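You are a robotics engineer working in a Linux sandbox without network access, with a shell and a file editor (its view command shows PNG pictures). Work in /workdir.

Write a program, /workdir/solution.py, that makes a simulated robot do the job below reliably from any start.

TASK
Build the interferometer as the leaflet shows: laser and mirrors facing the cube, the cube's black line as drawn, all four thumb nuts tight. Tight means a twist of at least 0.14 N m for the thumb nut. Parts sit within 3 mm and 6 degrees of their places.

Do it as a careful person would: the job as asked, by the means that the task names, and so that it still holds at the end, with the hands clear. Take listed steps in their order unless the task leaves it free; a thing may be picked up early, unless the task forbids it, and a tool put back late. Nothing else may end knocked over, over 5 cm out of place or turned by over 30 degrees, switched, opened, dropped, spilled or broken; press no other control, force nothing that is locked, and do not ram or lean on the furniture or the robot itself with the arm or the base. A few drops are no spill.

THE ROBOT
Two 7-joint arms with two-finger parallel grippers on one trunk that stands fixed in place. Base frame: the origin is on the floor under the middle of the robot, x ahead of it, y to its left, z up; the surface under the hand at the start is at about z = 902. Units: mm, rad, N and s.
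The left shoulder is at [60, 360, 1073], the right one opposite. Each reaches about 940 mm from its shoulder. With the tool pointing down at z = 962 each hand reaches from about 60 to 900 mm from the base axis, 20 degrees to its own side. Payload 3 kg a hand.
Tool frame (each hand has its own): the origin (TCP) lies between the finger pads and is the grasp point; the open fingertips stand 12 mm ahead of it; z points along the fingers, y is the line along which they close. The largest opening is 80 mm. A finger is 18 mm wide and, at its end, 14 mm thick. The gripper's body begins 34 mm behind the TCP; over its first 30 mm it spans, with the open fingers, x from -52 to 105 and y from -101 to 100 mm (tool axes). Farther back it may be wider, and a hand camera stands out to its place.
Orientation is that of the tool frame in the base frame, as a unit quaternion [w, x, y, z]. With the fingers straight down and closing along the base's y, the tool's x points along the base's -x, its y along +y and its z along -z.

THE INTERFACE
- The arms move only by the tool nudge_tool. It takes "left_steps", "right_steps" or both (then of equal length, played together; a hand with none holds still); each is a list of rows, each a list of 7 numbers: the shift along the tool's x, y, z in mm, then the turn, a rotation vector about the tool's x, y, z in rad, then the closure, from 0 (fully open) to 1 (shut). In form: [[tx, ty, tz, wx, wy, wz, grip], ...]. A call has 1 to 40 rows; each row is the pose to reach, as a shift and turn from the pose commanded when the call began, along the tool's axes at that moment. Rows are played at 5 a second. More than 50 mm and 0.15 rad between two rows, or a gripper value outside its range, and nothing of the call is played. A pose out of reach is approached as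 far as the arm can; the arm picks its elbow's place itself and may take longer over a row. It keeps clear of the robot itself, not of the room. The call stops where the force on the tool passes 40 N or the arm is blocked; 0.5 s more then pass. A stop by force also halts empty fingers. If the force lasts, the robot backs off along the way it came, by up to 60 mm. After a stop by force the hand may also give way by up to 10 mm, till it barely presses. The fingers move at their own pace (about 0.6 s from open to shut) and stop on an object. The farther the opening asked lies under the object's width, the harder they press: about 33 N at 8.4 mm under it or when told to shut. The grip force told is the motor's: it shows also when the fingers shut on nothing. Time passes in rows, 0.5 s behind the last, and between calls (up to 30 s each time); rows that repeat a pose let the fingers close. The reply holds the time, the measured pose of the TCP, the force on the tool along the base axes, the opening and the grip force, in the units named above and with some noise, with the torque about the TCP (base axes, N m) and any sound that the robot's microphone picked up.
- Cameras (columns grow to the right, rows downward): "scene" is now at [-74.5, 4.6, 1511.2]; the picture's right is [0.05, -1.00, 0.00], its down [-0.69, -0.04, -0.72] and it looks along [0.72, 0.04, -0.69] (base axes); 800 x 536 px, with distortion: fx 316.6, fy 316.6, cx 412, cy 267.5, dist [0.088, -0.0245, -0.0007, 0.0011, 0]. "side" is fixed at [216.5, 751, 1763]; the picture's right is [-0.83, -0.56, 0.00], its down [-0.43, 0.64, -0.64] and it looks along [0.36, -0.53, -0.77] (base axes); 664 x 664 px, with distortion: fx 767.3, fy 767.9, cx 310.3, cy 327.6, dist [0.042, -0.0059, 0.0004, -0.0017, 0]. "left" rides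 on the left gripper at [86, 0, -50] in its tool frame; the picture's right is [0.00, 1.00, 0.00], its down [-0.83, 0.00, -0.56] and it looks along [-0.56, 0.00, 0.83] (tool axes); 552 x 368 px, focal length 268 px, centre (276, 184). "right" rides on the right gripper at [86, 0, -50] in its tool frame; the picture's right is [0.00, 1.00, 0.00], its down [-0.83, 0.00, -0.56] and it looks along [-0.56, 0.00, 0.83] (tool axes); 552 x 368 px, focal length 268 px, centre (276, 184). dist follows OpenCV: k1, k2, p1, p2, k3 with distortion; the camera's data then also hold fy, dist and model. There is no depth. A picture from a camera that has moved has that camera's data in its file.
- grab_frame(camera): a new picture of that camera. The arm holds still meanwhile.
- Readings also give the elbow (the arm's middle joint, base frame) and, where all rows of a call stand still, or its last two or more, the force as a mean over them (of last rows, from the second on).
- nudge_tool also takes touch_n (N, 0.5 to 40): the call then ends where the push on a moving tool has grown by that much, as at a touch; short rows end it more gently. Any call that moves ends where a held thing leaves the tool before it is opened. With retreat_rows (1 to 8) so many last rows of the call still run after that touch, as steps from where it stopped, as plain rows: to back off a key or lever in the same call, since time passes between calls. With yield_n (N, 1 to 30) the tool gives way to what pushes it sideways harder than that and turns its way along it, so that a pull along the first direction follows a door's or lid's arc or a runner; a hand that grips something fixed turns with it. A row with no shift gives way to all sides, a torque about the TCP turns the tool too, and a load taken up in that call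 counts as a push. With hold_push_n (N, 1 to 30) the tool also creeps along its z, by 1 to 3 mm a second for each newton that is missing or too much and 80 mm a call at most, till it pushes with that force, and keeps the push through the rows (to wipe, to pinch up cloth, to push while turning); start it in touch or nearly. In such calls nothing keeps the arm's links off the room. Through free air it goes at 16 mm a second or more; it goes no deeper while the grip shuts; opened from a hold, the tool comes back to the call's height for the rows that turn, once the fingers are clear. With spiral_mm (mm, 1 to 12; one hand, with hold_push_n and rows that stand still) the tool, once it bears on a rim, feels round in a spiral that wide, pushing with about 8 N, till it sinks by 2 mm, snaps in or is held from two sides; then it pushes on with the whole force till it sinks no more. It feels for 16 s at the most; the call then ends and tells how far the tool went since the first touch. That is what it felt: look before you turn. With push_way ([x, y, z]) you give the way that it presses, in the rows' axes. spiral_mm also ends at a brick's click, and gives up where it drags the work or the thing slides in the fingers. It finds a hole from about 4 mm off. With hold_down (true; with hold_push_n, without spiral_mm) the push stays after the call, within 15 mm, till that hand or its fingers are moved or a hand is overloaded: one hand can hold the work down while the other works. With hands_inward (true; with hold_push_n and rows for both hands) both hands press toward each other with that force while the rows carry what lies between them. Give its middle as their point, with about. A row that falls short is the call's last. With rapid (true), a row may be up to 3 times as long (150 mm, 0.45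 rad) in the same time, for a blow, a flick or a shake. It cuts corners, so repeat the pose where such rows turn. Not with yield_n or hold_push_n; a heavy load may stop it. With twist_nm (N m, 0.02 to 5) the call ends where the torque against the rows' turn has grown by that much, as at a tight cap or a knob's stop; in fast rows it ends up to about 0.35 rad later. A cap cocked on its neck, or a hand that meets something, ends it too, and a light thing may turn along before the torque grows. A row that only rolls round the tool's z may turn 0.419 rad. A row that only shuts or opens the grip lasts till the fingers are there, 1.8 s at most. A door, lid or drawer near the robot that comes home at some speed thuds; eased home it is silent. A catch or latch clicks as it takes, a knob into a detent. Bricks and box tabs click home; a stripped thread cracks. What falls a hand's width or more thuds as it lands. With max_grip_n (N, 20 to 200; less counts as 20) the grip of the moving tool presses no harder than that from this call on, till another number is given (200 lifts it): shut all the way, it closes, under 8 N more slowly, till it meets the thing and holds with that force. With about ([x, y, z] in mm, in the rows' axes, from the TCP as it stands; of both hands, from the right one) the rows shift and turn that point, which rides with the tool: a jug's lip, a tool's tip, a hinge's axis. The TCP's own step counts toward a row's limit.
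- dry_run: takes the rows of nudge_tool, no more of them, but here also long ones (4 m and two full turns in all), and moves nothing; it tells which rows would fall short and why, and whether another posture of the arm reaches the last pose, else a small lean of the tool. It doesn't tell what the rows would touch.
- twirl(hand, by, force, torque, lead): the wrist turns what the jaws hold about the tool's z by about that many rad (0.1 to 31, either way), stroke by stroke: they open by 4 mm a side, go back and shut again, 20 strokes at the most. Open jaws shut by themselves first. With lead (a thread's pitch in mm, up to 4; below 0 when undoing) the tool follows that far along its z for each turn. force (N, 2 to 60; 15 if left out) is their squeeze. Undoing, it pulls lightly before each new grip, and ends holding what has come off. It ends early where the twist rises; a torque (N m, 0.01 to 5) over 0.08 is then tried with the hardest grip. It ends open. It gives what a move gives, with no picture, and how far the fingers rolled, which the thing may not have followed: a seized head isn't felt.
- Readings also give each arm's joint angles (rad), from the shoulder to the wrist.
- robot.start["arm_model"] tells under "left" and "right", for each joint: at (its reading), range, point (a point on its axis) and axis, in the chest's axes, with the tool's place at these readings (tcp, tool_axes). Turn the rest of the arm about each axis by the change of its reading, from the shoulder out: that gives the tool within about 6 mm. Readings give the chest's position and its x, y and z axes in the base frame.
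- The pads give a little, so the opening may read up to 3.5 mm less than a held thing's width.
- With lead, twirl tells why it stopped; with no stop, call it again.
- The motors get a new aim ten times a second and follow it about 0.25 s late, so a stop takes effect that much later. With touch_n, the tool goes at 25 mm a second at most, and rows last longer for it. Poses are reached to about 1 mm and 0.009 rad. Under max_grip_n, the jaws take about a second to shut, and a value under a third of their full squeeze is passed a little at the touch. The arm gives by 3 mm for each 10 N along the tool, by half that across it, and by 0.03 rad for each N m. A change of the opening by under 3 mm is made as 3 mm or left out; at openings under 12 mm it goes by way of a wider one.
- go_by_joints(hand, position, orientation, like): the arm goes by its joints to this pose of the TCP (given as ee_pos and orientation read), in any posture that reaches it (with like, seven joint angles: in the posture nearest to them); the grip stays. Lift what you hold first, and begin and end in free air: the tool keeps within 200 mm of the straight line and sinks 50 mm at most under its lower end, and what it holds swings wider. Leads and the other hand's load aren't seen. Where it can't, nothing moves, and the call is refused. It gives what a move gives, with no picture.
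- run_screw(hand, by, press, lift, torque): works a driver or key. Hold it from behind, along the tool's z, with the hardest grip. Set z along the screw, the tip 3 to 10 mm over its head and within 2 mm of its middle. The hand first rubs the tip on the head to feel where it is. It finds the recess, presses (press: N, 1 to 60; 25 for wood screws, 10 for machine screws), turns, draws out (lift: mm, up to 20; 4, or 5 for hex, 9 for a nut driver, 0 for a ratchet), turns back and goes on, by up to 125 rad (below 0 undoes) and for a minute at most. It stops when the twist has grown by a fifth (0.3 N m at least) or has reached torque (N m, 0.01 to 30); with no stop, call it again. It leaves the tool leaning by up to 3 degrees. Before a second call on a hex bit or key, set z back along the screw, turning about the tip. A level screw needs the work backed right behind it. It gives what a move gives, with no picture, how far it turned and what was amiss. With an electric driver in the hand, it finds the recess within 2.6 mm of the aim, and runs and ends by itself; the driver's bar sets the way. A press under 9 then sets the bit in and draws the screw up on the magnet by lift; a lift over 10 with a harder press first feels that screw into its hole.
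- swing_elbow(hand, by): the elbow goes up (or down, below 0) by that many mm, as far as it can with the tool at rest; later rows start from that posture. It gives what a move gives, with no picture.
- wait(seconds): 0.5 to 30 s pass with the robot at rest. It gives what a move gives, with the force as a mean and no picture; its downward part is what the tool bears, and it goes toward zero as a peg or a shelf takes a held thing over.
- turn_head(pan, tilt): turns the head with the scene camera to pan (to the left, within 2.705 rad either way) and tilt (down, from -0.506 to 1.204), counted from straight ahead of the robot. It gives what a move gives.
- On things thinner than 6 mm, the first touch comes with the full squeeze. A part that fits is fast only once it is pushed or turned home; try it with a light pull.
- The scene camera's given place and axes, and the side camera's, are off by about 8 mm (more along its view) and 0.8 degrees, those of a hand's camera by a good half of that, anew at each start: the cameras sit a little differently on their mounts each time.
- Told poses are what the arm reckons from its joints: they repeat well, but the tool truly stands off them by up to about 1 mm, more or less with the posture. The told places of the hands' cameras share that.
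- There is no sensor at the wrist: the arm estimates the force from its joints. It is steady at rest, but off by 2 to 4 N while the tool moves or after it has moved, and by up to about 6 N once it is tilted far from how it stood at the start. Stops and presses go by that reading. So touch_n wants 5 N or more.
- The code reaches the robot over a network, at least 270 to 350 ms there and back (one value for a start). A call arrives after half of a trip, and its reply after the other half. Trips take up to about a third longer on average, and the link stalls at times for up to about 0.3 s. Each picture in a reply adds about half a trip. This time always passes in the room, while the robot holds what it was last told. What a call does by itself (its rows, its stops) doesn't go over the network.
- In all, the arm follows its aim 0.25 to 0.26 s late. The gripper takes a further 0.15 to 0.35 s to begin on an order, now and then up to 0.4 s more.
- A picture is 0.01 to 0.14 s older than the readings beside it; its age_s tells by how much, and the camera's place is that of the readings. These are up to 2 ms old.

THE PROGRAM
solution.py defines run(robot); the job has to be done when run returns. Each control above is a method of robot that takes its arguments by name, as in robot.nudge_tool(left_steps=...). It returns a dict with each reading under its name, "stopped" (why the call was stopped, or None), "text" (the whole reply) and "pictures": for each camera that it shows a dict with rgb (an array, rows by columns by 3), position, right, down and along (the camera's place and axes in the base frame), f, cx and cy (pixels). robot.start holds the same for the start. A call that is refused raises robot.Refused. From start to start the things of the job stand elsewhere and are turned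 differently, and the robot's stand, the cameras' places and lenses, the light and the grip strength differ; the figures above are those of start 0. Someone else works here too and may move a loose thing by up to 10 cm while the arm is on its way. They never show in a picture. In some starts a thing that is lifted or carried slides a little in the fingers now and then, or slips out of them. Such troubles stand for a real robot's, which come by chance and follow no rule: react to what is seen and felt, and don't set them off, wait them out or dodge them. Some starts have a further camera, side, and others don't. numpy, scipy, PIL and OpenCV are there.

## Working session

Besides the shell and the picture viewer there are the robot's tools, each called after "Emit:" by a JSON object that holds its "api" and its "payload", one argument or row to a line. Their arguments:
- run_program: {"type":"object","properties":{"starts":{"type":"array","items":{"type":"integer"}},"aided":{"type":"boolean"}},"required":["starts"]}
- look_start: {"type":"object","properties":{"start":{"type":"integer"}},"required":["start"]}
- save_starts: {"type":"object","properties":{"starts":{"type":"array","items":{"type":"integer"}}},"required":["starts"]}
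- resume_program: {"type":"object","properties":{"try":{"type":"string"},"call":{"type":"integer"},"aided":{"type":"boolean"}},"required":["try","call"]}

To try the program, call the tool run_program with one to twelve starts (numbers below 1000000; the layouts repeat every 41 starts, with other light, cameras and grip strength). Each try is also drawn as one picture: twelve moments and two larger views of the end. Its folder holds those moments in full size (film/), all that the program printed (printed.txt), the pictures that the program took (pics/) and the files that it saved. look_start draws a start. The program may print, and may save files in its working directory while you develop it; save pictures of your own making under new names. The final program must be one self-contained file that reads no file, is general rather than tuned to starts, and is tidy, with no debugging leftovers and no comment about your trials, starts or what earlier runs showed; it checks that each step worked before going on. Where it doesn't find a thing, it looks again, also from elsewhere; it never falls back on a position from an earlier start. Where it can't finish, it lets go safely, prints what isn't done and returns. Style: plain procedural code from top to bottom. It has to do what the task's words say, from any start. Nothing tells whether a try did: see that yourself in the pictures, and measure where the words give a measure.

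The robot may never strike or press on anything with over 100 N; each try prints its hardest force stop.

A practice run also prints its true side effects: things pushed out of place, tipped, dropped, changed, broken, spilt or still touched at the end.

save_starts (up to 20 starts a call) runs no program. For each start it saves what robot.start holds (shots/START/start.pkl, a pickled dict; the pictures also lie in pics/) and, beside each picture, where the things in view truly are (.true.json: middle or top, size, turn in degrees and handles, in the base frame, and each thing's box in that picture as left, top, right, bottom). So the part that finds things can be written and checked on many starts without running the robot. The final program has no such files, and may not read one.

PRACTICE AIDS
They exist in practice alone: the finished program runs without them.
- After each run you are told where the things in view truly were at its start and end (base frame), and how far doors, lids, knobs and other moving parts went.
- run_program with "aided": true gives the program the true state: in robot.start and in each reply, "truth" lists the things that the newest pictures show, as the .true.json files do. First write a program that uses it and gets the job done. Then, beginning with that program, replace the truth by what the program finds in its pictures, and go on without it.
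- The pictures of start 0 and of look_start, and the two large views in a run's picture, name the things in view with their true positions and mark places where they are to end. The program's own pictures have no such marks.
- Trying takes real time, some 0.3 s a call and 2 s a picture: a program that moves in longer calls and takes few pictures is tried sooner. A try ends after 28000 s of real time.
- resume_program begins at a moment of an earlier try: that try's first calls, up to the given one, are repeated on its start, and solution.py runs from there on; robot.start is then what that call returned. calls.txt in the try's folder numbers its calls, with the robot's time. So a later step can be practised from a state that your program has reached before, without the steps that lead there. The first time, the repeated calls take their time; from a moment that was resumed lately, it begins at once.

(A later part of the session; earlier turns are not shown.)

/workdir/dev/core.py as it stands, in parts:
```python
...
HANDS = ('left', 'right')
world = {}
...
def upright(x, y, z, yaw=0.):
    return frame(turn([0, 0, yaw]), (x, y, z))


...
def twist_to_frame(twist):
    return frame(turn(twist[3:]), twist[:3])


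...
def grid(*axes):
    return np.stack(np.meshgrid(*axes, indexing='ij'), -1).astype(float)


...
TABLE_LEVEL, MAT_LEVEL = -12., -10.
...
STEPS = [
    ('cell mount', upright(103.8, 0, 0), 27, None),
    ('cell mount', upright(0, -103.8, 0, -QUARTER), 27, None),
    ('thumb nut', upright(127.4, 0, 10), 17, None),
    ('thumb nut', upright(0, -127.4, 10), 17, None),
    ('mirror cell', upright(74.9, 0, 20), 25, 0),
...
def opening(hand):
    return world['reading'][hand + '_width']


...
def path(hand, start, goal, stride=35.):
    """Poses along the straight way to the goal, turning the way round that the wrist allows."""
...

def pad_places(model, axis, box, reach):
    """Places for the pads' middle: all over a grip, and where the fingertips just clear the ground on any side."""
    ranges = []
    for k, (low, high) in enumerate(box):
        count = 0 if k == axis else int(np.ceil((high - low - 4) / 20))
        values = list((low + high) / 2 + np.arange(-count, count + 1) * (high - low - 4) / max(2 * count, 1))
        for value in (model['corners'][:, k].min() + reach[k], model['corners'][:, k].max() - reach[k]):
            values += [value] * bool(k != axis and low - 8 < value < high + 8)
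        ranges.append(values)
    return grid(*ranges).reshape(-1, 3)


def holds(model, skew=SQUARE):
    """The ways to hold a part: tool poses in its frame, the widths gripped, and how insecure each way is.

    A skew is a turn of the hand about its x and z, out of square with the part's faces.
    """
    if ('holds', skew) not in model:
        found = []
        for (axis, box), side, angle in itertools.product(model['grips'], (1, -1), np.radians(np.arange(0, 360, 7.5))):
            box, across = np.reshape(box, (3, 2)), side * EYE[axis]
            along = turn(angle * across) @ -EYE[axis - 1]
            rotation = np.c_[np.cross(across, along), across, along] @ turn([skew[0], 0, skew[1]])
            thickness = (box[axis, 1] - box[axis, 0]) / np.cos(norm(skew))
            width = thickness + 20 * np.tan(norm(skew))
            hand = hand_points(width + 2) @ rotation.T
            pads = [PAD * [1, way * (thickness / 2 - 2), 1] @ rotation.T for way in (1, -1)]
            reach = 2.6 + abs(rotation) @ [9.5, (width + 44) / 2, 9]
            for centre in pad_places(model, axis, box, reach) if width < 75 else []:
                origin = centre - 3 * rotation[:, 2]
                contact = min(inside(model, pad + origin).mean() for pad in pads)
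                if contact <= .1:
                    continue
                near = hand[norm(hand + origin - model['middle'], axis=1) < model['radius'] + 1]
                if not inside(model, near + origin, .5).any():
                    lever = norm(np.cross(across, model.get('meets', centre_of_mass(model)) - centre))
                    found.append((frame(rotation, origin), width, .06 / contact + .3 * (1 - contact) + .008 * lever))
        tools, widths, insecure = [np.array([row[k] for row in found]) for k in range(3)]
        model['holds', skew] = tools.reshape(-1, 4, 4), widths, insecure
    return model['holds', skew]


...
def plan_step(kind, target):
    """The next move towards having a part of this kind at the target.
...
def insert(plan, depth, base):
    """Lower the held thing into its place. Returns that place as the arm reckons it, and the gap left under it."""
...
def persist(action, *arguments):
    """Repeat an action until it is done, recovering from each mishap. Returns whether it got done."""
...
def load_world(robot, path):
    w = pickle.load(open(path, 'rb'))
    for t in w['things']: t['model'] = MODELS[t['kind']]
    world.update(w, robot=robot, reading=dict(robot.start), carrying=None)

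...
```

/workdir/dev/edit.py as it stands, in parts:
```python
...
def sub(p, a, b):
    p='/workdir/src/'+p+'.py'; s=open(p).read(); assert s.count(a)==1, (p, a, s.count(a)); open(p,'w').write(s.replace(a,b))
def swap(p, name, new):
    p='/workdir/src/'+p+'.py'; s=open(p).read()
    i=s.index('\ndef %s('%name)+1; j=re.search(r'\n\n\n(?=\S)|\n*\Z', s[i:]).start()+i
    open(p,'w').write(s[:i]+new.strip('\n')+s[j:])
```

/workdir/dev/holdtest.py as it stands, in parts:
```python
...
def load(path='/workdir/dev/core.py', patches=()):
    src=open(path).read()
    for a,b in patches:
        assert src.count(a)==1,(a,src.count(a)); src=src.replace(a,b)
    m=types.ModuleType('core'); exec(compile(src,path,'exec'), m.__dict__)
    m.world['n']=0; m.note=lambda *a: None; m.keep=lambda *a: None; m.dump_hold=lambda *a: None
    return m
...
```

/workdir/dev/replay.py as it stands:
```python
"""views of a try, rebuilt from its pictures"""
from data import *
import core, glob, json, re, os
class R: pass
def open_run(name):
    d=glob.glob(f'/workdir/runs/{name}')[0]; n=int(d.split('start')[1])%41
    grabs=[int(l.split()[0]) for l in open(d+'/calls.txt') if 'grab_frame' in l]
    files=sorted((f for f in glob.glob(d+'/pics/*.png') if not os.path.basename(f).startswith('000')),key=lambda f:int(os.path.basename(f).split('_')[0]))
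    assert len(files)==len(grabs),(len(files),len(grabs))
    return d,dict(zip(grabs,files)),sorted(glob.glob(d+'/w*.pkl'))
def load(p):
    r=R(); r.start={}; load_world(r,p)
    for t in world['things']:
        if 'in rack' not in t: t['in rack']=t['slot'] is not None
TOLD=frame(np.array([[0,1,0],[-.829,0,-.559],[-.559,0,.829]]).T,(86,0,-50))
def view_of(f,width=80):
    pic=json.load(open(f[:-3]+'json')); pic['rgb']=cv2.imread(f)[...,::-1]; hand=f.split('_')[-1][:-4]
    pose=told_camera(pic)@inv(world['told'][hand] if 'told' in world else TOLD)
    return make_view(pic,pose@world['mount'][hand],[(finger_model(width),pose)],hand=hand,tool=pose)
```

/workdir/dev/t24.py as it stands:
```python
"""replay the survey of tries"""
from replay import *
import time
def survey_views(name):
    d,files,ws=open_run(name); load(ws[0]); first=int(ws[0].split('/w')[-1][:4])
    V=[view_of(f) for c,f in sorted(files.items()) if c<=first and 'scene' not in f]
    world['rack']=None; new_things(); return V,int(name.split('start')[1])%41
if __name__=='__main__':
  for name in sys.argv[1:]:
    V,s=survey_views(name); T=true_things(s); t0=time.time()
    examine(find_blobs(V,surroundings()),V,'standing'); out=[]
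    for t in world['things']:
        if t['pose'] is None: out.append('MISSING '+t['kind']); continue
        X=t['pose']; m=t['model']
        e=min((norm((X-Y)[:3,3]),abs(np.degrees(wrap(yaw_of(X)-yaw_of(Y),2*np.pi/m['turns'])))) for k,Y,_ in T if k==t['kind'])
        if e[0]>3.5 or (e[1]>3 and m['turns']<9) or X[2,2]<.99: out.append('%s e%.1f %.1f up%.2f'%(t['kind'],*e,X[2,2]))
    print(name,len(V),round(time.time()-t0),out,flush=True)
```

View /workdir/runs/043_start111/k013_found.jpg

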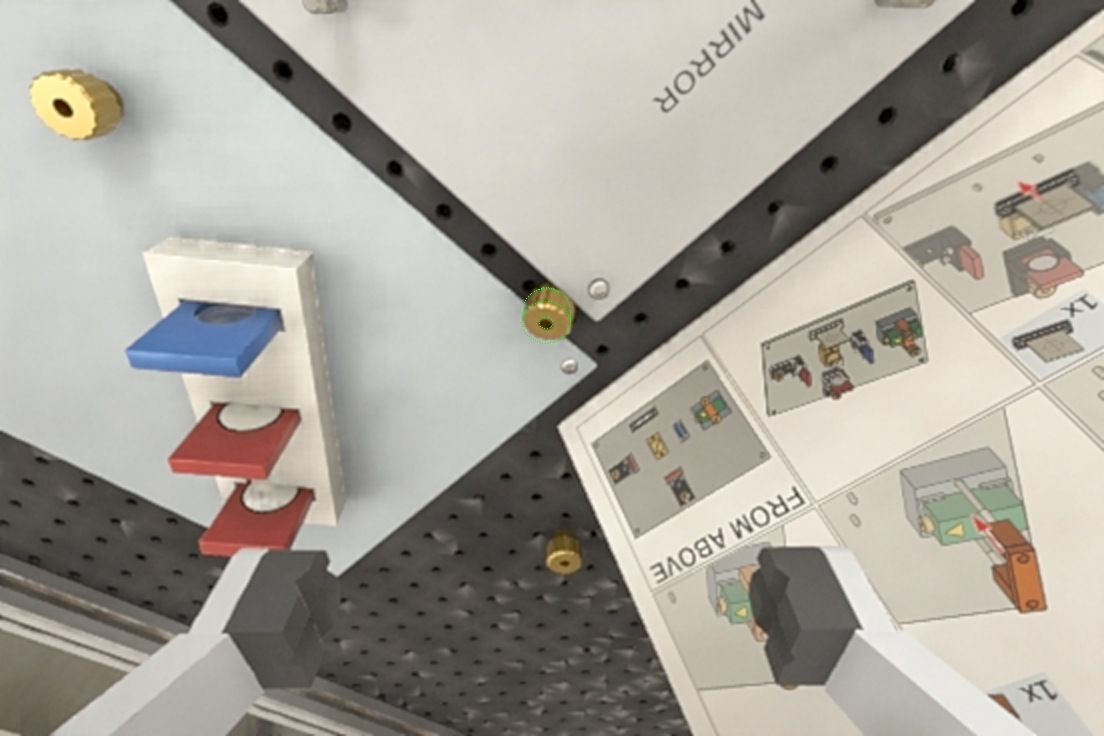

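View /workdir/runs/043_start111/k089_found.jpg

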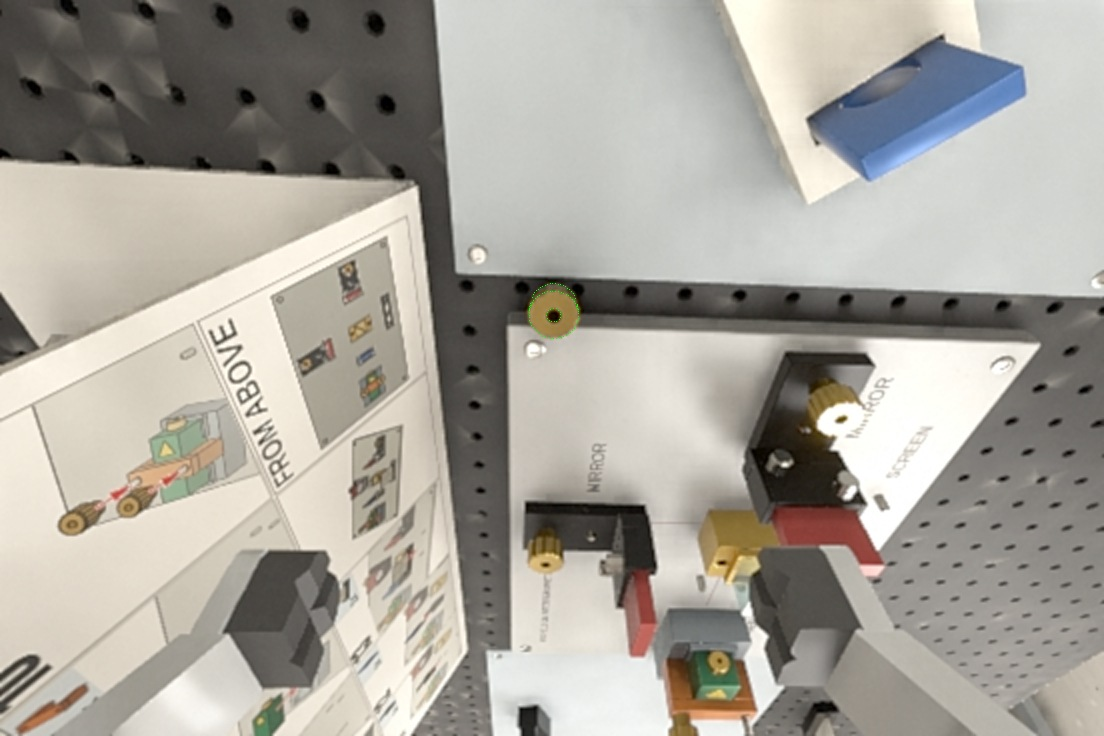

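```bash
cd /workdir; cat src/p5.py; ls dev; cat shots/29/pics/*scene*.true.json | python3 -c "
import json,sys
d=json.load(sys.stdin)
d=d['things'] if isinstance(d,dict) else d
for t in d: print(t.get('name'), t.get('centre'), t.get('yaw'))"
```

```text
# Keeping clear of things

MAP_CORNER, MAP_SIZE = np.array([-520, -700]), (1150, 1450)
MARGINS = (1.5, 3, 5, 8, 14)


def skin(boxes, spacing):
    """Points on the faces of boxes."""
    points = []
    for box in np.reshape(boxes, (-1, 3, 2)):
        block = grid(*[np.linspace(low, high, int((high - low) / spacing) + 2) for low, high in box]).reshape(-1, 3)
        points.append(block[(block[:, :, None] == box).any((1, 2))])
    return np.vstack(points)


HAND_FRONT = [(-23, 23, -103, 103, -60, -33), (-54, -23, -18, 18, -86, -45), (73, 114, -17, 17, -86, -46)]
HAND_BACK = [(-32, 32, -103, 103, -106, -68), (32, 73, -17, 17, -106, -68)]
HAND = make_model(HAND_FRONT + HAND_BACK, [(2, (0, 0), 99, -270, -106)], spacing=100.)
HAND_BODY = np.vstack([skin(HAND_FRONT, 8), skin(HAND_BACK, 14)]
                      + [circle(2, (0, 0), 99, level, 30)[0] for level in range(-270, -119, 30)])
FINGER = skin([(-9.5, 9.5, 0, 15, -9, 12), (-11, 11, 3, 21, -21, -13), (-12, 12, 7, 28, -33, -25)], 5)


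def hand_points(width):
    finger = FINGER + [0, width / 2, 0]
    return np.vstack([finger, finger * [1, -1, 1], HAND_BODY])


def within(area, x, y):
    return (x > area[0]) & (x < area[1]) & (y > area[2]) & (y < area[3])


def ground_level(x, y):
    """The height of table, mats and plate in the plate's frame."""
    on_mat = within(MAT_AREAS[0], x, y) | within(MAT_AREAS[1], x, y)
    return np.where(within(PLATE_AREA, x, y), 0., np.where(on_mat, MAT_LEVEL, TABLE_LEVEL))


def built_parts():
    return [thing for thing in world['things'] if thing['step'] is not None]


def solids(*without):
    """Everything that stands on the bench as (model, pose) pairs."""
    found = [(thing['model'], thing['pose']) for thing in world['things']
             if thing['pose'] is not None and not any(thing is other for other in without)]
    return found + ([(RACK, world['rack'])] if world['rack'] is not None else [])


def surroundings(*without):
    """Everything that can hide a part from a camera."""
    return solids(*without) + [(LEAFLET, world['leaflet'] @ LEAFLET_LEAN), (PLATE_BODY, world['plate'])]


def height_maps(*without):
    """For each margin, how high the hand has to stay above each place of the bench."""
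    x, y = np.ogrid[:MAP_SIZE[0], :MAP_SIZE[1]]
    x, y = x + MAP_CORNER[0], y + MAP_CORNER[1]
    ground = ground_level(x, y).astype(np.float32)
    height = np.full(MAP_SIZE, -50, np.float32)
    for area, level in FURNITURE:
        height[within(area, x, y)] = level
    to_leaflet = inv(world['leaflet']) @ world['plate']
    behind, beside = [row[0] * x + row[1] * y + row[3] for row in to_leaflet[:2]]
    slope = np.minimum((behind + 1) * LEAFLET_LEAN[2, 2] / LEAFLET_LEAN[0, 2], 262) + TABLE_LEVEL
    height = np.where(within(LEAFLET_AREA, behind, beside), slope, height).astype(np.float32)
    for model, pose in solids(*without) + [(PLATE, world['plate'])]:
        for piece in model['pieces']:
            points = carry(inv(world['plate']) @ pose, piece)
            cells = np.round(points[:, :2] - MAP_CORNER).astype(np.int32)
            low, high = np.clip([cells.min(0), cells.max(0) + 1], 0, MAP_SIZE)
            patch = height[low[0]:high[0], low[1]:high[1]]
            if patch.size:
                outline = cv2.convexHull(np.ascontiguousarray((cells - low)[:, ::-1], np.int32))
                covered = cv2.fillConvexPoly(np.zeros(patch.shape, np.uint8), outline, 1) > 0
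                patch[covered] = np.maximum(patch[covered], points[:, 2].max())
    maps = []
    for margin in MARGINS:
        disc = cv2.getStructuringElement(cv2.MORPH_ELLIPSE, (2 * int(margin) + 1,) * 2)
        maps.append(np.maximum(cv2.dilate(height, disc) + margin * .7, cv2.dilate(ground, disc) + 2))
    return maps


def shortfalls(maps, poses, points):
    """For each height map and pose, how far points that ride with the pose reach below that map."""
    poses = (inv(world['plate']) @ np.reshape(poses, (-1, 4, 4))).astype(np.float32)
    found = []
    for some in np.array_split(poses, len(poses) * len(points) // 100000 + 1):
        moved = some[:, :3, :3] @ points.T.astype(np.float32) + some[:, :3, 3:]
        row, column = [np.clip(moved[:, k] - int(MAP_CORNER[k]) + .5, 0, MAP_SIZE[k] - 1).astype(np.int32)
                       for k in (0, 1)]
        cell = row * MAP_SIZE[1] + column
        found.append([(height.ravel()[cell] - moved[:, 2]).max(1) for height in maps])
    return np.hstack(found)


def clearance(maps, poses, points):
    """For each pose, the widest margin that points riding with it keep from everything (0 if they touch)."""
    poses = np.reshape(poses, (-1, 4, 4))
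    hopeful = shortfalls(maps[:1], poses, points[::17])[0] < 0
    margins = np.zeros(len(poses))
    margins[hopeful] = (np.array(MARGINS)[:, None] * (shortfalls(maps, poses[hopeful], points) < 0)).max(0)
    return margins


def clears_studs(poses):
    """Whether hand and wrist at tool poses keep off the studs, which are thin enough to pass between sample points."""
    tops = carry(world['plate'], [(*stud, top + 2) for stud, top in STUDS])
    local = (tops - poses[:, None, :3, 3]) @ poses[:, :3, :3]
    return ~inside(HAND, local.reshape(-1, 3), MARGINS[0]).reshape(-1, len(tops)).any(1)


def routes(hand, start, goal, stride, straighten):
    """Ways to the goal as poses: the direct one, and bent ones that draw the hand in or out at either end.

    If asked, the fingers point straight down in between, with the wrist rolled a little less far than at the ends.
    """
    for pulls in itertools.product((0, 50, 120, 220, -70), repeat=2):
        stops = [start, goal]
        for end, pull in zip((start, goal), pulls):
            way = azimuth(hand, end[:3, 3])
            stop = upright(-pull * np.cos(way), -pull * np.sin(way), 0) @ end
            if straighten:
                stop = tool_pose(stop[:3, 3], .85 * posture(hand, end)[0] - posture(hand, tool_pose(stop[:3, 3], 0))[0])
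            stops[-1:-1] = [stop] * bool(pull or straighten)
        yield np.vstack([[start]] + [path(hand, a, b, stride) for a, b in zip(stops, stops[1:])])


def travel(hand, goal, load=None):
    """Go to the goal over everything on the bench.

    A load is a held thing. It gets room to slide in the fingers, but so that a fall does little harm it is carried no
    higher than that and kept away from the placed parts.
    """
    start, points, stride = tool(hand), hand_points(opening(hand)), 15. if load else 32.
    built = np.reshape([thing['pose'][:2, 3] for thing in built_parts() if load], (-1, 2))
    if load:
        outline = carry(load['held'], load['model']['edges'][::2, :3])
        points = np.vstack([points, outline, outline - 22 * start[2, :3]])
    maps, least_room = height_maps(load), min(0, *posture(hand, np.array([start, goal]))[1]) - 3
    for straighten in (False, True):
        options = []
        for route in routes(hand, start, goal, stride, straighten):
            index, heights = np.arange(len(route)), route[:, 2, 3]
            needed = heights + shortfalls(maps, route, points)
            lowest = np.where((index % index[-1] > 0) & bool(load), heights.min(), heights)
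            exposed = (norm(route[:, None, :2, 3] - built, axis=2) < 65).any(1)
            for widest in range(len(MARGINS)):
                floor = np.maximum(needed[np.minimum(2 * np.minimum(index, index[::-1]), widest), index], lowest)
                poses = route.copy()
                poses[:, 2, 3] = (floor - stride * np.maximum(abs(index[:, None] - index) - .5, 0)).max(1)
                cost = stride * (1 + (poses[:, 2, 3] - heights.min()) / 60 + 5 * exposed).sum() + 6000 / MARGINS[widest]
                options += [(cost, poses)] * bool(posture(hand, poses)[1].min() > least_room)
        if options:
            break
    else:
        raise RuntimeError(f'no free way for the {hand} hand')
    poses = min(options, key=lambda option: option[0])[1]
    follow(hand, np.vstack([path(hand, start, poses[0], stride), poses[1:], path(hand, poses[-1], goal, stride)]))


def viewpoint(hand, target, distance, yaw, pitch, maps):
    """The free tool pose most like the wished one that has the target in the middle of the camera's picture.

    The yaw counts from the arm's own direction, the pitch from fingers straight down. Returns cost and pose.
    """
    changes = grid(np.arange(-12, 12) * np.pi / 12, np.arange(-.6, .85, .1) - pitch, [1, .85, 1.2]).reshape(-1, 3)
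    heading = azimuth(hand, target) + yaw
    poses = np.array([frame(turn([0, 0, heading + a]) @ turn([0, -pitch - b, 0]) @ DOWN) for a, b, _ in changes])
    aims = carry(world['mount'][hand], np.outer(changes[:, 2] * distance, [0, -.1, 1]))
    poses[:, :3, 3] = target - (poses[:, :3, :3] @ aims[:, :, None])[:, :, 0]
    cost = .5 * abs(changes[:, 0]) + abs(changes[:, 1]) + 2 * abs(changes[:, 2] - 1)
    order = [k for k in np.argsort(cost) if posture(hand, poses[k])[1] > 5 and leaves_room(hand, poses[k])]
    for k in order:
        eye = (poses[k] @ world['mount'][hand])[:3, 3]
        to_leaflet = inv(world['leaflet'] @ LEAFLET_LEAN)
        hidden = blocked(LEAFLET, carry(to_leaflet, target[None]), carry(to_leaflet, eye))[0]
        if not hidden and clearance(maps, poses[k], hand_points(80))[0] >= MARGINS[-1]:
            return cost[k], poses[k]
    return np.inf, None


def leaves_room(hand, poses):
    """Whether the hand and wrist at tool poses stay on their side of the other, parked arm."""
    other = other_hand(hand)
    way = azimuth(other, parking(other)[:3, 3])
    across = side_of(hand) * np.array([-np.sin(way), np.cos(way), 0])
    distance = (poses[..., :3, 3] - world['arms'][other][0]) @ across
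    return np.minimum(distance + 40, distance - 250 * poses[..., :3, 2] @ across) > 240


def park(hand):
    if norm(tool(hand)[:3, 3] - parking(hand)[:3, 3]) > 20:
        travel(hand, parking(hand))
        arrange_elbow(hand, [parking(hand)], .3)


def look(hand, target, distance, yaw=0., pitch=-.2):
    """Take a picture of a place with the empty hand. Returns a list with the view, empty if there is none to be had."""
    pose = viewpoint(hand, target, distance, yaw, pitch, height_maps())[1]
    if pose is None:
        return []
    park(other_hand(hand))
    if world['closure'][hand] > 0:
        set_jaws(hand, 80)
    try:
        travel(hand, pose)
    except RuntimeError as trouble:
        print(f'A view is left out: {trouble}.')
        return []
    return [snapshot(hand)]


base.py
build.sh
cal.py
cal0.pkl
cal0.py
core.py
data.py
edit.py
fake.py
final.sh
g0.py
gaps.py
geo.py
guess.pkl
holdtest.py
lg.sh
lint.py
meas.py
mk.py
mont.py
pins.py
replay.py
shape.py
stats.py
t1.py
t10.py
t11.py
t12.py
t13.py
t14.py
t15.py
t16.py
t17.py
t18.py
t19.py
t2.py
t24.py
t25.py
t26.py
t27.py
t28.py
t3.py
t30.py
t31.py
t32.py
t33.py
t4.py
t5.py
t6.py
t7.py
t8.py
t9.py
truth.py
cell mount [467.0, 246.0, 922.0] 124.0
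cell mount [442.0, 118.0, 922.0] 125.0
mirror cell [699.0, -184.0, 933.0] -52.0
mirror cell [732.0, -228.0, 933.0] -52.0
lens cell [665.0, -141.0, 933.0] -52.0
lens holder [761.0, 488.0, 924.0] 19.0
prism table [565.0, 384.0, 918.0] -23.0
splitter cube [573.0, 655.0, 913.0] -103.0
viewing screen [445.0, 488.0, 934.0] -81.0
laser riser [676.0, 525.0, 917.0] -129.0
laser head [456.0, 384.0, 914.0] 145.0
clamp bridge [760.0, 398.0, 920.0] 31.0
thumb nut [764.0, -47.0, 912.0] -16.0
thumb nut [586.0, -104.0, 912.0] -113.0
thumb nut [891.0, -164.0, 910.0] 161.0
thumb nut [453.0, -330.0, 910.0] 37.0
```

```bash
cd /workdir; cat dev/fake.py dev/t33.py dev/build.sh dev/final.sh dev/edit.py; ls /tmp/w | head
```

```text
"""kinematic stand-in for planner tests"""
from data import *
import core
class Fake:
    class Refused(Exception): pass
    def __init__(s,n):
        s.start=pickle.load(open(f'/workdir/shots/{n}/start.pkl','rb')); s.calls=0; s.joints=0
        s.q={h:np.array(s.start[h+'_joint angles']) for h in HANDS}; s.w={h:80. for h in HANDS}; s.bad=0; s.z=[]
    def read(s):
        r={'stopped':None,'text':''}
        for h in HANDS:
            T=skeleton(h,s.q[h])[2]; x,y,z,w=Rotation.from_matrix(T[:3,:3]).as_quat()
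            r.update({h+'_ee_pos':T[:3,3],h+'_orientation':[w,x,y,z],h+'_width':s.w[h],h+'_joint angles':s.q[h].copy()})
        return r
    def nudge_tool(s,**a):
        s.calls+=1
        for h in HANDS:
            if h+'_steps' in a:
                base=tool(h); prev=np.zeros(6)
                for row in a[h+'_steps']:
                    row=np.array(row); assert norm(row[:3]-prev[:3])<=50 and Rotation.from_matrix(turn(row[3:6])@turn(prev[3:6]).T).magnitude()<=.15; prev=row
                    s.q[h]=joints_for(h,s.q[h],base@twist_to_frame(row[:6]))[0]; s.w[h]=80*(1-row[6]); s.z.append((base@twist_to_frame(row[:6]))[2,3]); s.bad+=not arm_is_free(h,s.q[h])
        return s.read()
    def go_by_joints(s,hand,position,orientation,like):
        s.joints+=1; s.q[hand]=np.array(like); return s.read()
def prepare(n):
    r=Fake(n); set_up(r); T=truth(n)
    world['plate']=upright(*PL[n],912); world['leaflet']=world['plate']@BEHIND_PLATE
    for kind,*_ in STEPS:
        world['things'].append({'kind':kind,'model':MODELS[kind],'slot':None,'tight':False,'in rack':False}); forget(world['things'][-1],world['plate'][:3,3])
    for k,X,tilt in true_things(n):
        m=missing(k)
        if m: m[0]['pose']=X
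        if k=='lens cell': world['rack']=X@upright(55,0,-4)
    return r
G=pickle.load(open('/workdir/dev/guess.pkl','rb'))
PL={n:(585+50*round((g[0,3]-585)/50),-37+50*round((g[1,3]+37)/50)) for n,g in G.items()}
PL={n:(min(x,685),y) for n,(x,y) in PL.items()}
import os
for n in PL:
    if os.path.exists(f'/tmp/plate{n}.pkl'): PL[n]=pickle.load(open(f'/tmp/plate{n}.pkl','rb'))
"""fingerprint of perception and planning, to compare builds"""
import sys, importlib.util
if len(sys.argv)>1:
    spec=importlib.util.spec_from_file_location('core',sys.argv[1]); m=importlib.util.module_from_spec(spec); sys.modules['core']=m; spec.loader.exec_module(m)
from t24 import *
for name in ('025_start41','024_start13'):
    V,s=survey_views(name)
    examine(find_blobs(V,surroundings()),V,'standing')
    print([t['pose'] is not None and round(float(t['pose'].sum()),3) for t in world['things']])
    for k in (0,7):
        t=world['things'][k]; place=t['pose'][:3,3].copy(); forget(t,place); review(V,place); search_seats(t,V); d=identify(V,place,150); print(t['pose'] is not None and round(float(t['pose'].sum()),3),len(d))
    t=world['things'][9]; place=t['pose'][:3,3].copy(); forget(t,place); print(search(t['model'],place,nearest_views(V,place),rests(t['model']),surroundings(),True))
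for f in sorted(glob.glob('/workdir/runs/025_start41/w*.pkl')):
    number=int(f.split('_')[-1][:-4]); load(f)
    if placed(number): continue
    kind,place,*_=STEPS[number]
    if not any(t['kind']==kind and t['pose'] is not None and t['step'] is None for t in world['things']): continue
    p=plan_step(kind,world['plate']@place); print(number,p['hand'],round(p['cost'],4),round(p['hold'].sum()+p['end'].sum(),3))
#!/bin/bash
cd /workdir/src; cat p[0-9]*.py dev_tools.py > /workdir/dev/core.py; cat /workdir/dev/core.py "$@" > /workdir/solution.py
#!/bin/bash
# the tidy build: no development lines
cd /workdir/src; cat p[0-9]*.py | grep -v '# DEV$' > "${1:-/workdir/solution.py}"
import re
def sub(p, a, b):
    p='/workdir/src/'+p+'.py'; s=open(p).read(); assert s.count(a)==1, (p, a, s.count(a)); open(p,'w').write(s.replace(a,b))
def swap(p, name, new):
    p='/workdir/src/'+p+'.py'; s=open(p).read()
    i=s.index('\ndef %s('%name)+1; j=re.search(r'\n\n\n(?=\S)|\n*\Z', s[i:]).start()+i
    open(p,'w').write(s[:i]+new.strip('\n')+s[j:])
PL.pkl
a
a.out
a.txt
a1.py
a2.py
a3.py
a4.py
a5.py
b
```

```bash
cd /workdir; cat dev/t24.py | head -40; grep -n "def load" -A14 dev/*.py | head -60
```

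```text
"""replay the survey of tries"""
from replay import *
import time
def survey_views(name):
    d,files,ws=open_run(name); load(ws[0]); first=int(ws[0].split('/w')[-1][:4])
    V=[view_of(f) for c,f in sorted(files.items()) if c<=first and 'scene' not in f]
    world['rack']=None; new_things(); return V,int(name.split('start')[1])%41
if __name__=='__main__':
  for name in sys.argv[1:]:
    V,s=survey_views(name); T=true_things(s); t0=time.time()
    examine(find_blobs(V,surroundings()),V,'standing'); out=[]
    for t in world['things']:
        if t['pose'] is None: out.append('MISSING '+t['kind']); continue
        X=t['pose']; m=t['model']
        e=min((norm((X-Y)[:3,3]),abs(np.degrees(wrap(yaw_of(X)-yaw_of(Y),2*np.pi/m['turns'])))) for k,Y,_ in T if k==t['kind'])
        if e[0]>3.5 or (e[1]>3 and m['turns']<9) or X[2,2]<.99: out.append('%s e%.1f %.1f up%.2f'%(t['kind'],*e,X[2,2]))
    print(name,len(V),round(time.time()-t0),out,flush=True)
dev/core.py:2097:def load_world(robot, path):
dev/core.py-2098-    w = pickle.load(open(path, 'rb'))
dev/core.py-2099-    for t in w['things']: t['model'] = MODELS[t['kind']]
dev/core.py-2100-    world.update(w, robot=robot, reading=dict(robot.start), carrying=None)
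dev/core.py-2101-
dev/core.py-2102-STRESS, SEED = 0., 0
dev/core.py-2103-def stress(hand, rows):
dev/core.py-2104-    if world['carrying'] and world.get('drop in') is not None:
dev/core.py-2105-        if world['drop in'] < len(rows):
dev/core.py-2106-            k, world['drop in'] = world['drop in'], None
dev/core.py-2107-            thing = world['carrying']['thing']; thing['drops'] = thing.get('drops', 0) + 1
dev/core.py-2108-            rows = rows[:k + 1]; rows.append(rows[-1][:6] + [max(0., 1 - (opening(hand) + 8) / 80)])
dev/core.py-2109-            note('  DROP', thing['kind'], k)
dev/core.py-2110-        else:
dev/core.py-2111-            world['drop in'] -= len(rows)
--
dev/data.py:7:def load(s,verbose=False):
dev/data.py-8-    d=pickle.load(open(sorted(glob.glob(f'/workdir/runs/00[89]_start{s}/data.pkl'))[-1],'rb'))
dev/data.py-9-    world.update(plate=d['guess'],mount=d['mount'],things=[],rack=None)
dev/data.py-10-    V=[]
dev/data.py-11-    for v in d['views']:
dev/data.py-12-        V.append(make_view(dict(rgb=cv2.imdecode(v['png'],1),f=268.,cx=276,cy=184),v['tool']@world['mount'][v['hand']],[(finger_model(80),v['tool'])],hand=v['hand'],tool=v['tool'],tag=v['tag']))
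dev/data.py-13-    for h in HANDS:
dev/data.py-14-        m0=world['mount'][h]; cal=[v for v in V if v['hand']==h and v['tag']=='cal']
dev/data.py-15-        if h=='left': world['plate']=guess_plate(cal,world['plate'],48)[1]
dev/data.py-16-        sup=fit_plate(h,cal)
dev/data.py-17-        if verbose: print(s,h,'support %.2f'%sup,frame_to_twist(world['plate'])*[1,1,1,1e3,1e3,1e3],frame_to_twist(inv(m0)@world['mount'][h])*[1,1,1,1e3,1e3,1e3])
dev/data.py-18-    for v in V:
dev/data.py-19-        v['camera']=v['tool']@world['mount'][v['hand']]
dev/data.py-20-    return V,d
dev/data.py-21-STARTS=[1,2,5,7,9,13,14,20,28]
--
dev/holdtest.py:2:def load(path='/workdir/dev/core.py', patches=()):
dev/holdtest.py-3-    src=open(path).read()
dev/holdtest.py-4-    for a,b in patches:
dev/holdtest.py-5-        assert src.count(a)==1,(a,src.count(a)); src=src.replace(a,b)
dev/holdtest.py-6-    m=types.ModuleType('core'); exec(compile(src,path,'exec'), m.__dict__)
dev/holdtest.py-7-    m.world['n']=0; m.note=lambda *a: None; m.keep=lambda *a: None; m.dump_hold=lambda *a: None
dev/holdtest.py-8-    return m
dev/holdtest.py-9-def setup(m, d):
dev/holdtest.py-10-    import copy
dev/holdtest.py-11-    w=copy.deepcopy(d['world'])
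dev/holdtest.py-12-    for t in w['things']: t['model']=m.MODELS[t['kind']]
dev/holdtest.py-13-    m.world.update(w); m.world['reading']={d['hand']+'_width': d['opening']}
dev/holdtest.py-14-    pic=dict(rgb=d['rgb'], f=268., cx=276., cy=184.)
dev/holdtest.py-15-    view=m.make_view(pic, d['tool']@w['mount'][d['hand']], [(m.finger_model(d['opening']), d['tool'])], hand=d['hand'], tool=d['tool'])
dev/holdtest.py-16-    m.snapshot=lambda hand: view
--
dev/replay.py:11:def load(p):
dev/replay.py-12-    r=R(); r.start={}; load_world(r,p)
dev/replay.py-13-    for t in world['things']:
dev/replay.py-14-        if 'in rack' not in t: t['in rack']=t['slot'] is not None
dev/replay.py-15-TOLD=frame(np.array([[0,1,0],[-.829,0,-.559],[-.559,0,.829]]).T,(86,0,-50))
dev/replay.py-16-def view_of(f,width=80):
dev/replay.py-17-    pic=json.load(open(f[:-3]+'json')); pic['rgb']=cv2.imread(f)[...,::-1]; hand=f.split('_')[-1][:-4]
dev/replay.py-18-    pose=told_camera(pic)@inv(world['told'][hand] if 'told' in world else TOLD)
dev/replay.py-19-    return make_view(pic,pose@world['mount'][hand],[(finger_model(width),pose)],hand=hand,tool=pose)
```

```bash
mkdir -p /tmp/w; cd /tmp/w; cat > gap.py <<'E'
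import sys; sys.path.insert(0,'/workdir/dev')
from replay import *
import time
f='/workdir/runs/043_start111/w0730_12.pkl'
for x,y in [(129.4,-161.4),(100,-160),(60,-160),(0,-160),(-60,-160),(-111,-100),(-111,0),(-111,150),(-60,211),(60,211),(129,211),(161,100),(161,-100),(161,0)]:
    load(f)
    t=[t for t in world['things'] if t['kind']=='thumb nut' and t['step'] is None][0]
    t['pose']=world['plate']@upright(x,y,-12.5); t0=time.time()
    try:
        p=plan_step('thumb nut',world['plate']@STEPS[12][1]); print((x,y),p['thing']['kind'],p['hand'],p['final'],round(p['cost'],2),p['hold'][:3,3].round(1),p['skew'],round(np.degrees(np.arccos(-(p['start']@p['hold'])[2,2]))),round(time.time()-t0),flush=True)
    except LookupError as e: print((x,y),e,round(time.time()-t0),flush=True)
E
python3 gap.py
```

```text
(129.4, -161.4) thumb nut right False 0.95 [-2.6  0.6 22.3] 0.22 14 19
(100, -160) thumb nut right False 1.35 [-3.  0. 18.] 0.0 0 3
(60, -160) thumb nut right False 1.35 [-3.  0. 18.] 0.0 0 3
(0, -160) thumb nut right False 1.34 [-3.  0. 18.] 0.0 0 4
(-60, -160) thumb nut right False 1.34 [-3.  0. 18.] 0.0 0 4
(-111, -100) thumb nut left True 0.87 [-3.  0. 18.] 0.0 0 1
(-111, 0) thumb nut left True 0.86 [-3.  0. 18.] 0.0 0 1
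(-111, 150) thumb nut left True 0.86 [-3.  0. 18.] 0.0 0 1
(-60, 211) thumb nut left True 0.71 [-3.  0. 18.] 0.0 0 1
(60, 211) thumb nut left True 0.71 [-3.  0. 18.] 0.0 0 1
(129, 211) thumb nut left False 2.0 [ 6.9  0.  21.4] 0.0 37 3
(161, 100) thumb nut left True 0.77 [ 3.  0. 22.] 0.0 0 1
(161, -100) thumb nut right False 1.72 [ 2.2  0.  21.9] 0.0 15 3
(161, 0) no thumb nut can be taken 14
```

```bash
cd /workdir; cp -r src /tmp/src_043; cat > /tmp/w/e1.py <<'E'
import sys; sys.path.insert(0,'/workdir/dev')
from edit import *
swap('p6','pad_places','''
def pad_places(model, axis, box, reach, ledges):
    """Places for the pads' middle: all over a grip, and where the fingertips just clear ledges on any side."""
    ranges = []
    for k, (low, high) in enumerate(box):
        count = 0 if k == axis else int(np.ceil((high - low - 4) / 20))
        values = list((low + high) / 2 + np.arange(-count, count + 1) * (high - low - 4) / max(2 * count, 1))
        for way in reach[k] + np.array(ledges):
            for value in (model['corners'][:, k].min() + way, model['corners'][:, k].max() - way):
                values += [value] * bool(k != axis and low - 8 < value < high + 8)
        ranges.append(values)
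    return grid(*ranges).reshape(-1, 3)
''')
sub('p6','''    A skew is a turn of the hand about its x and z, out of square with the part's faces.
    """
    if ('holds', skew) not in model:
        found = []
''','''    A skew is a turn of the hand about its x and z, out of square with the part's faces. Such holds are for awkward
    places, so some of them are shallow enough for a part that stands against the plate's edge.
    """
    if ('holds', skew) not in model:
        found, ledges = [], [0, -TABLE_LEVEL] if any(skew) else [0]
''')
sub('p6','pad_places(model, axis, box, reach) if','pad_places(model, axis, box, reach, ledges) if')
E
python3 /tmp/w/e1.py; cat src/p[0-9]*.py src/dev_tools.py > dev/core.py; cd /tmp/w; cat > gap2.py <<'E'
import sys, importlib.util; sys.path.insert(0,'/workdir/dev')
if len(sys.argv)>1:
    spec=importlib.util.spec_from_file_location('core',sys.argv[1]); m=importlib.util.module_from_spec(spec); sys.modules['core']=m; spec.loader.exec_module(m)
from replay import *
import time
f='/workdir/runs/043_start111/w0730_12.pkl'
for v in [(129.4,-161.4,-13,1.9,-.2,-.3),(129.4,-155.7,-12.3,16.2,-4.8,38.1),(129.3,-156,-11.9,14.5,8.1,-50.3),(161,0,-12.5,0,0,0),(161,20,-12.5,0,0,0),(161,-30,-12.5,0,0,0),(161,-160,-12.5,0,0,0),(145,-161,-12.5,0,0,0),(161,200,-12.5,0,0,0)]:
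    load(f)
    t=[t for t in world['things'] if t['kind']=='thumb nut' and t['step'] is None][0]
    t['pose']=world['plate']@twist_to_frame(np.array(v)/[1,1,1,57.3,57.3,57.3]); t0=time.time()
    try:
        p=plan_step('thumb nut',world['plate']@STEPS[12][1]); print(v[:2],p['thing']['kind'],p['hand'],p['final'],round(p['cost'],2),p['hold'][:3,3].round(1),p['skew'],round(np.degrees(np.arccos(-(p['start']@p['hold'])[2,2]))),round(time.time()-t0),flush=True)
    except LookupError as e: print(v[:2],e,round(time.time()-t0),flush=True)
E
cat /tmp/src_043/p[0-9]*.py /tmp/src_043/dev_tools.py > /tmp/w/core043.py
(python3 gap2.py /tmp/w/core043.py > g_old.txt &  python3 gap2.py > g_new.txt; wait); echo old; cat g_old.txt; echo new; cat g_new.txt
```

```text
old
(129.4, -161.4) no thumb nut can be taken 28
(129.4, -155.7) no thumb nut can be taken 19
(129.3, -156) thumb nut right False 0.57 [ 6.8  0.3 21.9] 0.12 12 14
(161, 0) no thumb nut can be taken 13
(161, 20) thumb nut left False 0.68 [ 3.5 -0.5 23. ] 0.42 13 13
(161, -30) thumb nut left False 1.3 [-5.8  0.1 18. ] 0.12 8 9
(161, -160) thumb nut right False 1.48 [-0.8  0.  21.9] 0.0 15 3
(145, -161) thumb nut right False 2.14 [ 1.9  0.  21.8] 0.0 22 3
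(161, 200) thumb nut left True 0.73 [-1.6  0.  18. ] 0.0 0 1
new
(129.4, -161.4) thumb nut right False 0.41 [-3.   0.1 28.2] 0.12 2 17
(129.4, -155.7) thumb nut right False 0.51 [ 3.   0.1 28.2] 0.12 14 15
(129.3, -156) thumb nut right False 0.51 [ 3.   0.1 28.2] 0.12 14 19
(161, 0) thumb nut left False 1.87 [ 1.9 -0.1 29.3] 0.12 22 10
(161, 20) thumb nut left False 0.79 [-2.6 -0.1 28.8] 0.12 8 12
(161, -30) thumb nut left False 1.18 [ 0.4  0.1 28.8] 0.12 8 15
(161, -160) thumb nut right False 1.48 [-0.8  0.  21.9] 0.0 15 3
(145, -161) thumb nut right False 2.14 [ 1.9  0.  21.8] 0.0 22 3
(161, 200) thumb nut left True 0.73 [-1.6  0.  18. ] 0.0 0 1
```

```bash
cd /workdir; cat src/tail_step.py; sed -n 725,735p runs/043_start111/calls.txt | cut -c1-160
```

```text
def run(robot):
    load_world(robot, WORLD)
    world['closure'] = {h: 1 - round(opening(h)) / 80 for h in HANDS}
    for number in NUMBERS:
        print(number, persist(work_on, number))
725 1939.1 s nudge_tool
726 1944.2 s nudge_tool
727 1945.6 s nudge_tool
728 1947.5 s nudge_tool
729 1949.2 s nudge_tool
730 1949.5 s grab_frame
731 1984.8 s nudge_tool
732 1988.0 s nudge_tool
733 1989.4 s go_by_joints
734 1990.9 s go_by_joints
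735 1992.7 s go_by_joints
```

```bash
cd /workdir; cat > /tmp/w/tail_a.py <<'E'

def run(robot):
    load_world(robot, '/workdir/runs/043_start111/w0730_12.pkl')
    world['closure'] = {h: 1 - round(opening(h)) / 80 for h in HANDS}
    for number in (12,):
        print(number, persist(work_on, number))
E
dev/build.sh /tmp/w/tail_a.py; grep -n "w0[0-9]*_" -r dev/*.py /tmp/w/*.py 2>/dev/null | grep load_world | head -5; ls /tmp/w/*tail* ; cat src/tail_exp.py | head -12
```

```text
/tmp/w/tail_a.py:3:    load_world(robot, '/workdir/runs/043_start111/w0730_12.pkl')
/tmp/w/tail_a.py

import glob
def run(robot):
    load_world(robot, WORLD)
    world['closure'] = dict.fromkeys(HANDS, 0.)
    for number in NUTS:
        nut, seat = placed(number), world['plate'] @ STEPS[number][1]
        hand, start, length = plan_strokes(nut, seat)
        park(other_hand(hand))
        travel(hand, raised(start, 50))
        arrange_elbow(hand, [start] + [about(seat[:3, 3], -angle) @ start for angle in np.arange(0, length, .2)])
        error = sight_target([snapshot(hand)], seat, None) @ inv(seat)
```

Emit:
{"api": "resume_program", "payload": {
  "try": "043_start111",
  "call": 730
}}

```text
start 111: the program ran to its end; ended at 2393 s after 123 calls; force stops 0; side effects: none; picture: runs/044_start111/film.png
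truly, at the start (base frame, mm): cell mount middle [467.0, 246.0, 922.0], turned 124.0 degrees; cell mount middle [442.0, 118.0, 922.0], turned 125.0 degrees; mirror cell middle [699.0, -184.0, 933.0], turned -52.0 degrees; mirror cell middle [732.0, -228.0, 933.0], turned -52.0 degrees; lens cell middle [665.0, -141.0, 933.0], turned -52.0 degrees; lens holder middle [761.0, 488.0, 924.0], turned 19.0 degrees; prism table middle [565.0, 384.0, 918.0], turned -23.0 degrees; splitter cube middle [573.0, 655.0, 913.0], turned -103.0 degrees; viewing screen middle [445.0, 488.0, 934.0], turned -81.0 degrees; laser riser middle [676.0, 525.0, 917.0], turned -129.0 degrees; laser head middle [456.0, 384.0, 914.0], turned 145.0 degrees; clamp bridge middle [760.0, 398.0, 920.0], turned 31.0 degrees; thumb nut middle [764.0, -47.0, 912.0], turned -16.0 degrees; thumb nut middle [586.0, -104.0, 912.0], turned -113.0 degrees; thumb nut middle [891.0, -164.0, 910.0], turned 161.0 degrees; thumb nut middle [453.0, -330.0, 910.0], turned 37.0 degrees
truly, at the end (base frame, mm): cell mount middle [635.0, 9.0, 934.0], turned -90.0 degrees; cell mount middle [739.0, 113.0, 934.0], turned 0.0 degrees; mirror cell middle [634.0, 37.0, 959.0], turned -89.0 degrees; mirror cell middle [710.0, 113.0, 959.0], turned 0.0 degrees; lens cell middle [665.0, -141.0, 933.0], turned -52.0 degrees; lens holder middle [761.0, 488.0, 924.0], turned 19.0 degrees; prism table middle [635.0, 113.0, 928.0], turned -90.0 degrees; splitter cube middle [636.0, 112.0, 952.0], turned -90.0 degrees; viewing screen middle [445.0, 488.0, 934.0], turned -81.0 degrees; laser riser middle [634.0, 260.0, 927.0], turned -90.0 degrees; laser head middle [634.0, 257.0, 952.0], turned -90.0 degrees; clamp bridge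 middle [634.0, 260.0, 956.0], turned -90.0 degrees; thumb nut middle [612.0, 260.0, 985.0], turned 59.0 degrees; thumb nut middle [635.0, -14.0, 932.0], turned 179.0 degrees; thumb nut middle [659.0, 260.0, 985.0], turned -169.0 degrees; thumb nut middle [762.0, 113.0, 932.0], turned 125.0 degrees
12 True
```

```bash
cd /workdir; cut -c1-200 runs/044_start111/log.txt
```

```text
  review blue 0.66 431.0
  found thumb nut 0.88 [ 129.7 -155.6  -12.5   16.3   -6.5   48.4]
12 thumb nut right False 0.52 24.57 [ 3.01  0.14 28.18] tilts [14.  3.]  0.12
  fit 89 0.81 115.0 [-0.1 -0.5  0.5 -1.4 -0.1 -0.7]
  fit 90 0.76 246.0 [-0.5  0.5  1.6  0.2 -0.4 -0.5]
  held 21.2 0.74 103.0 [-0.6  0.2  0.1  0.  -0.2  0. ]
  fit 92 0.73 118.0 [ 0.1 -0.4 -0.6 -0.7 -1.9 -4.8]
  fit 92 0.45 120.0 [-1.9 -0.2 -1.6 -1.5  1.1  0.1]
  fit 92 0.46 120.0 [ 1.2  0.   0.2  1.  -5.   0. ]
  fit 92 0.4 125.0 [-2.5  0.6  0.6  1.9  4.9 -0. ]
  fit 92 0.3 125.0 [ 1.5 -2.5 -0.6 -0.9  2.  -0.5]
  fit 92 0.29 122.0 [ 0.4 -1.4  0.3  1.3 -3.6  0. ]
12 thumb nut left True 0.82 22.0 [-2.29  0.   21.97] tilts [6. 7.]  
  fit 93 0.83 121.0 [ 0.2 -0.1  0.1  0.8  2.9 -0.4]
  fit 94 0.74 250.0 [-0.7 -0.3 -0.6 -0.1  1.  -0.3]
  held 20.7 0.69 98.0 [-0.1 -0.3  0.1  0.  -0.2 -0. ]
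  held 20.7 0.59 99.0 [-0.1 -0.1  0.2  0.   0.3 -0. ]
  held 20.7 0.59 98.0 [-0.1  0.  -0.1 -0.1 -0.3  0. ]
  target 96 0.9 379.0 [-0.17  0.96 -0.6 ] [ 0.  0.  0. -0. -0. -0.]
   lower stopped in row 13 (left hand): the force on the tool changed by as much as was asked; the commanded pose now lies on the row's line, as far along as the tool got 8.79 [0.7, 0.3, 0.8]
  gap 5.79 [0.7, 0.3, 0.8]
  fit 97 0.64 123.0 [-0.5 -0.6  0.1  0.   1.  -0. ]
  fit 97 0.58 125.0 [ 1.9 -0.6 -1.4 -2.1 -2.1 -0.4]
  fit 97 0.39 123.0 [-2.  -0.8  0.4 -1.9  3.3 -0. ]
  fit 97 0.38 126.0 [ 0.2  0.1  0.2  0.9 -0.5  0. ]
  fit 97 0.2 126.0 [ 1.4  0.4  0.   0.3 -2.8 -0. ]
  fit 97 0.2 124.0 [-1.3  1.2  0.2  2.4  5.8 -0.1]
  strokes left 2.3 0.01
  target 98 0.99 121.0 [ 0.65  1.19 -0.72] [-0.  0.  0. -0.  0.  0.]
  twirl the twist at the wrist rose to the torque asked for 33.2 [ 0.1 -0.1 -0.1 -0.1 -0.1  0.9] 
  twirl the twist at the wrist rose to the torque asked for 33.8 [-0.8 -0.3  0.2 -0.1  0.2 23.5] 
  fit 99 0.79 110.0 [ 0.  -0.  -0.8 -0.2 -0.2 -0.1]
```

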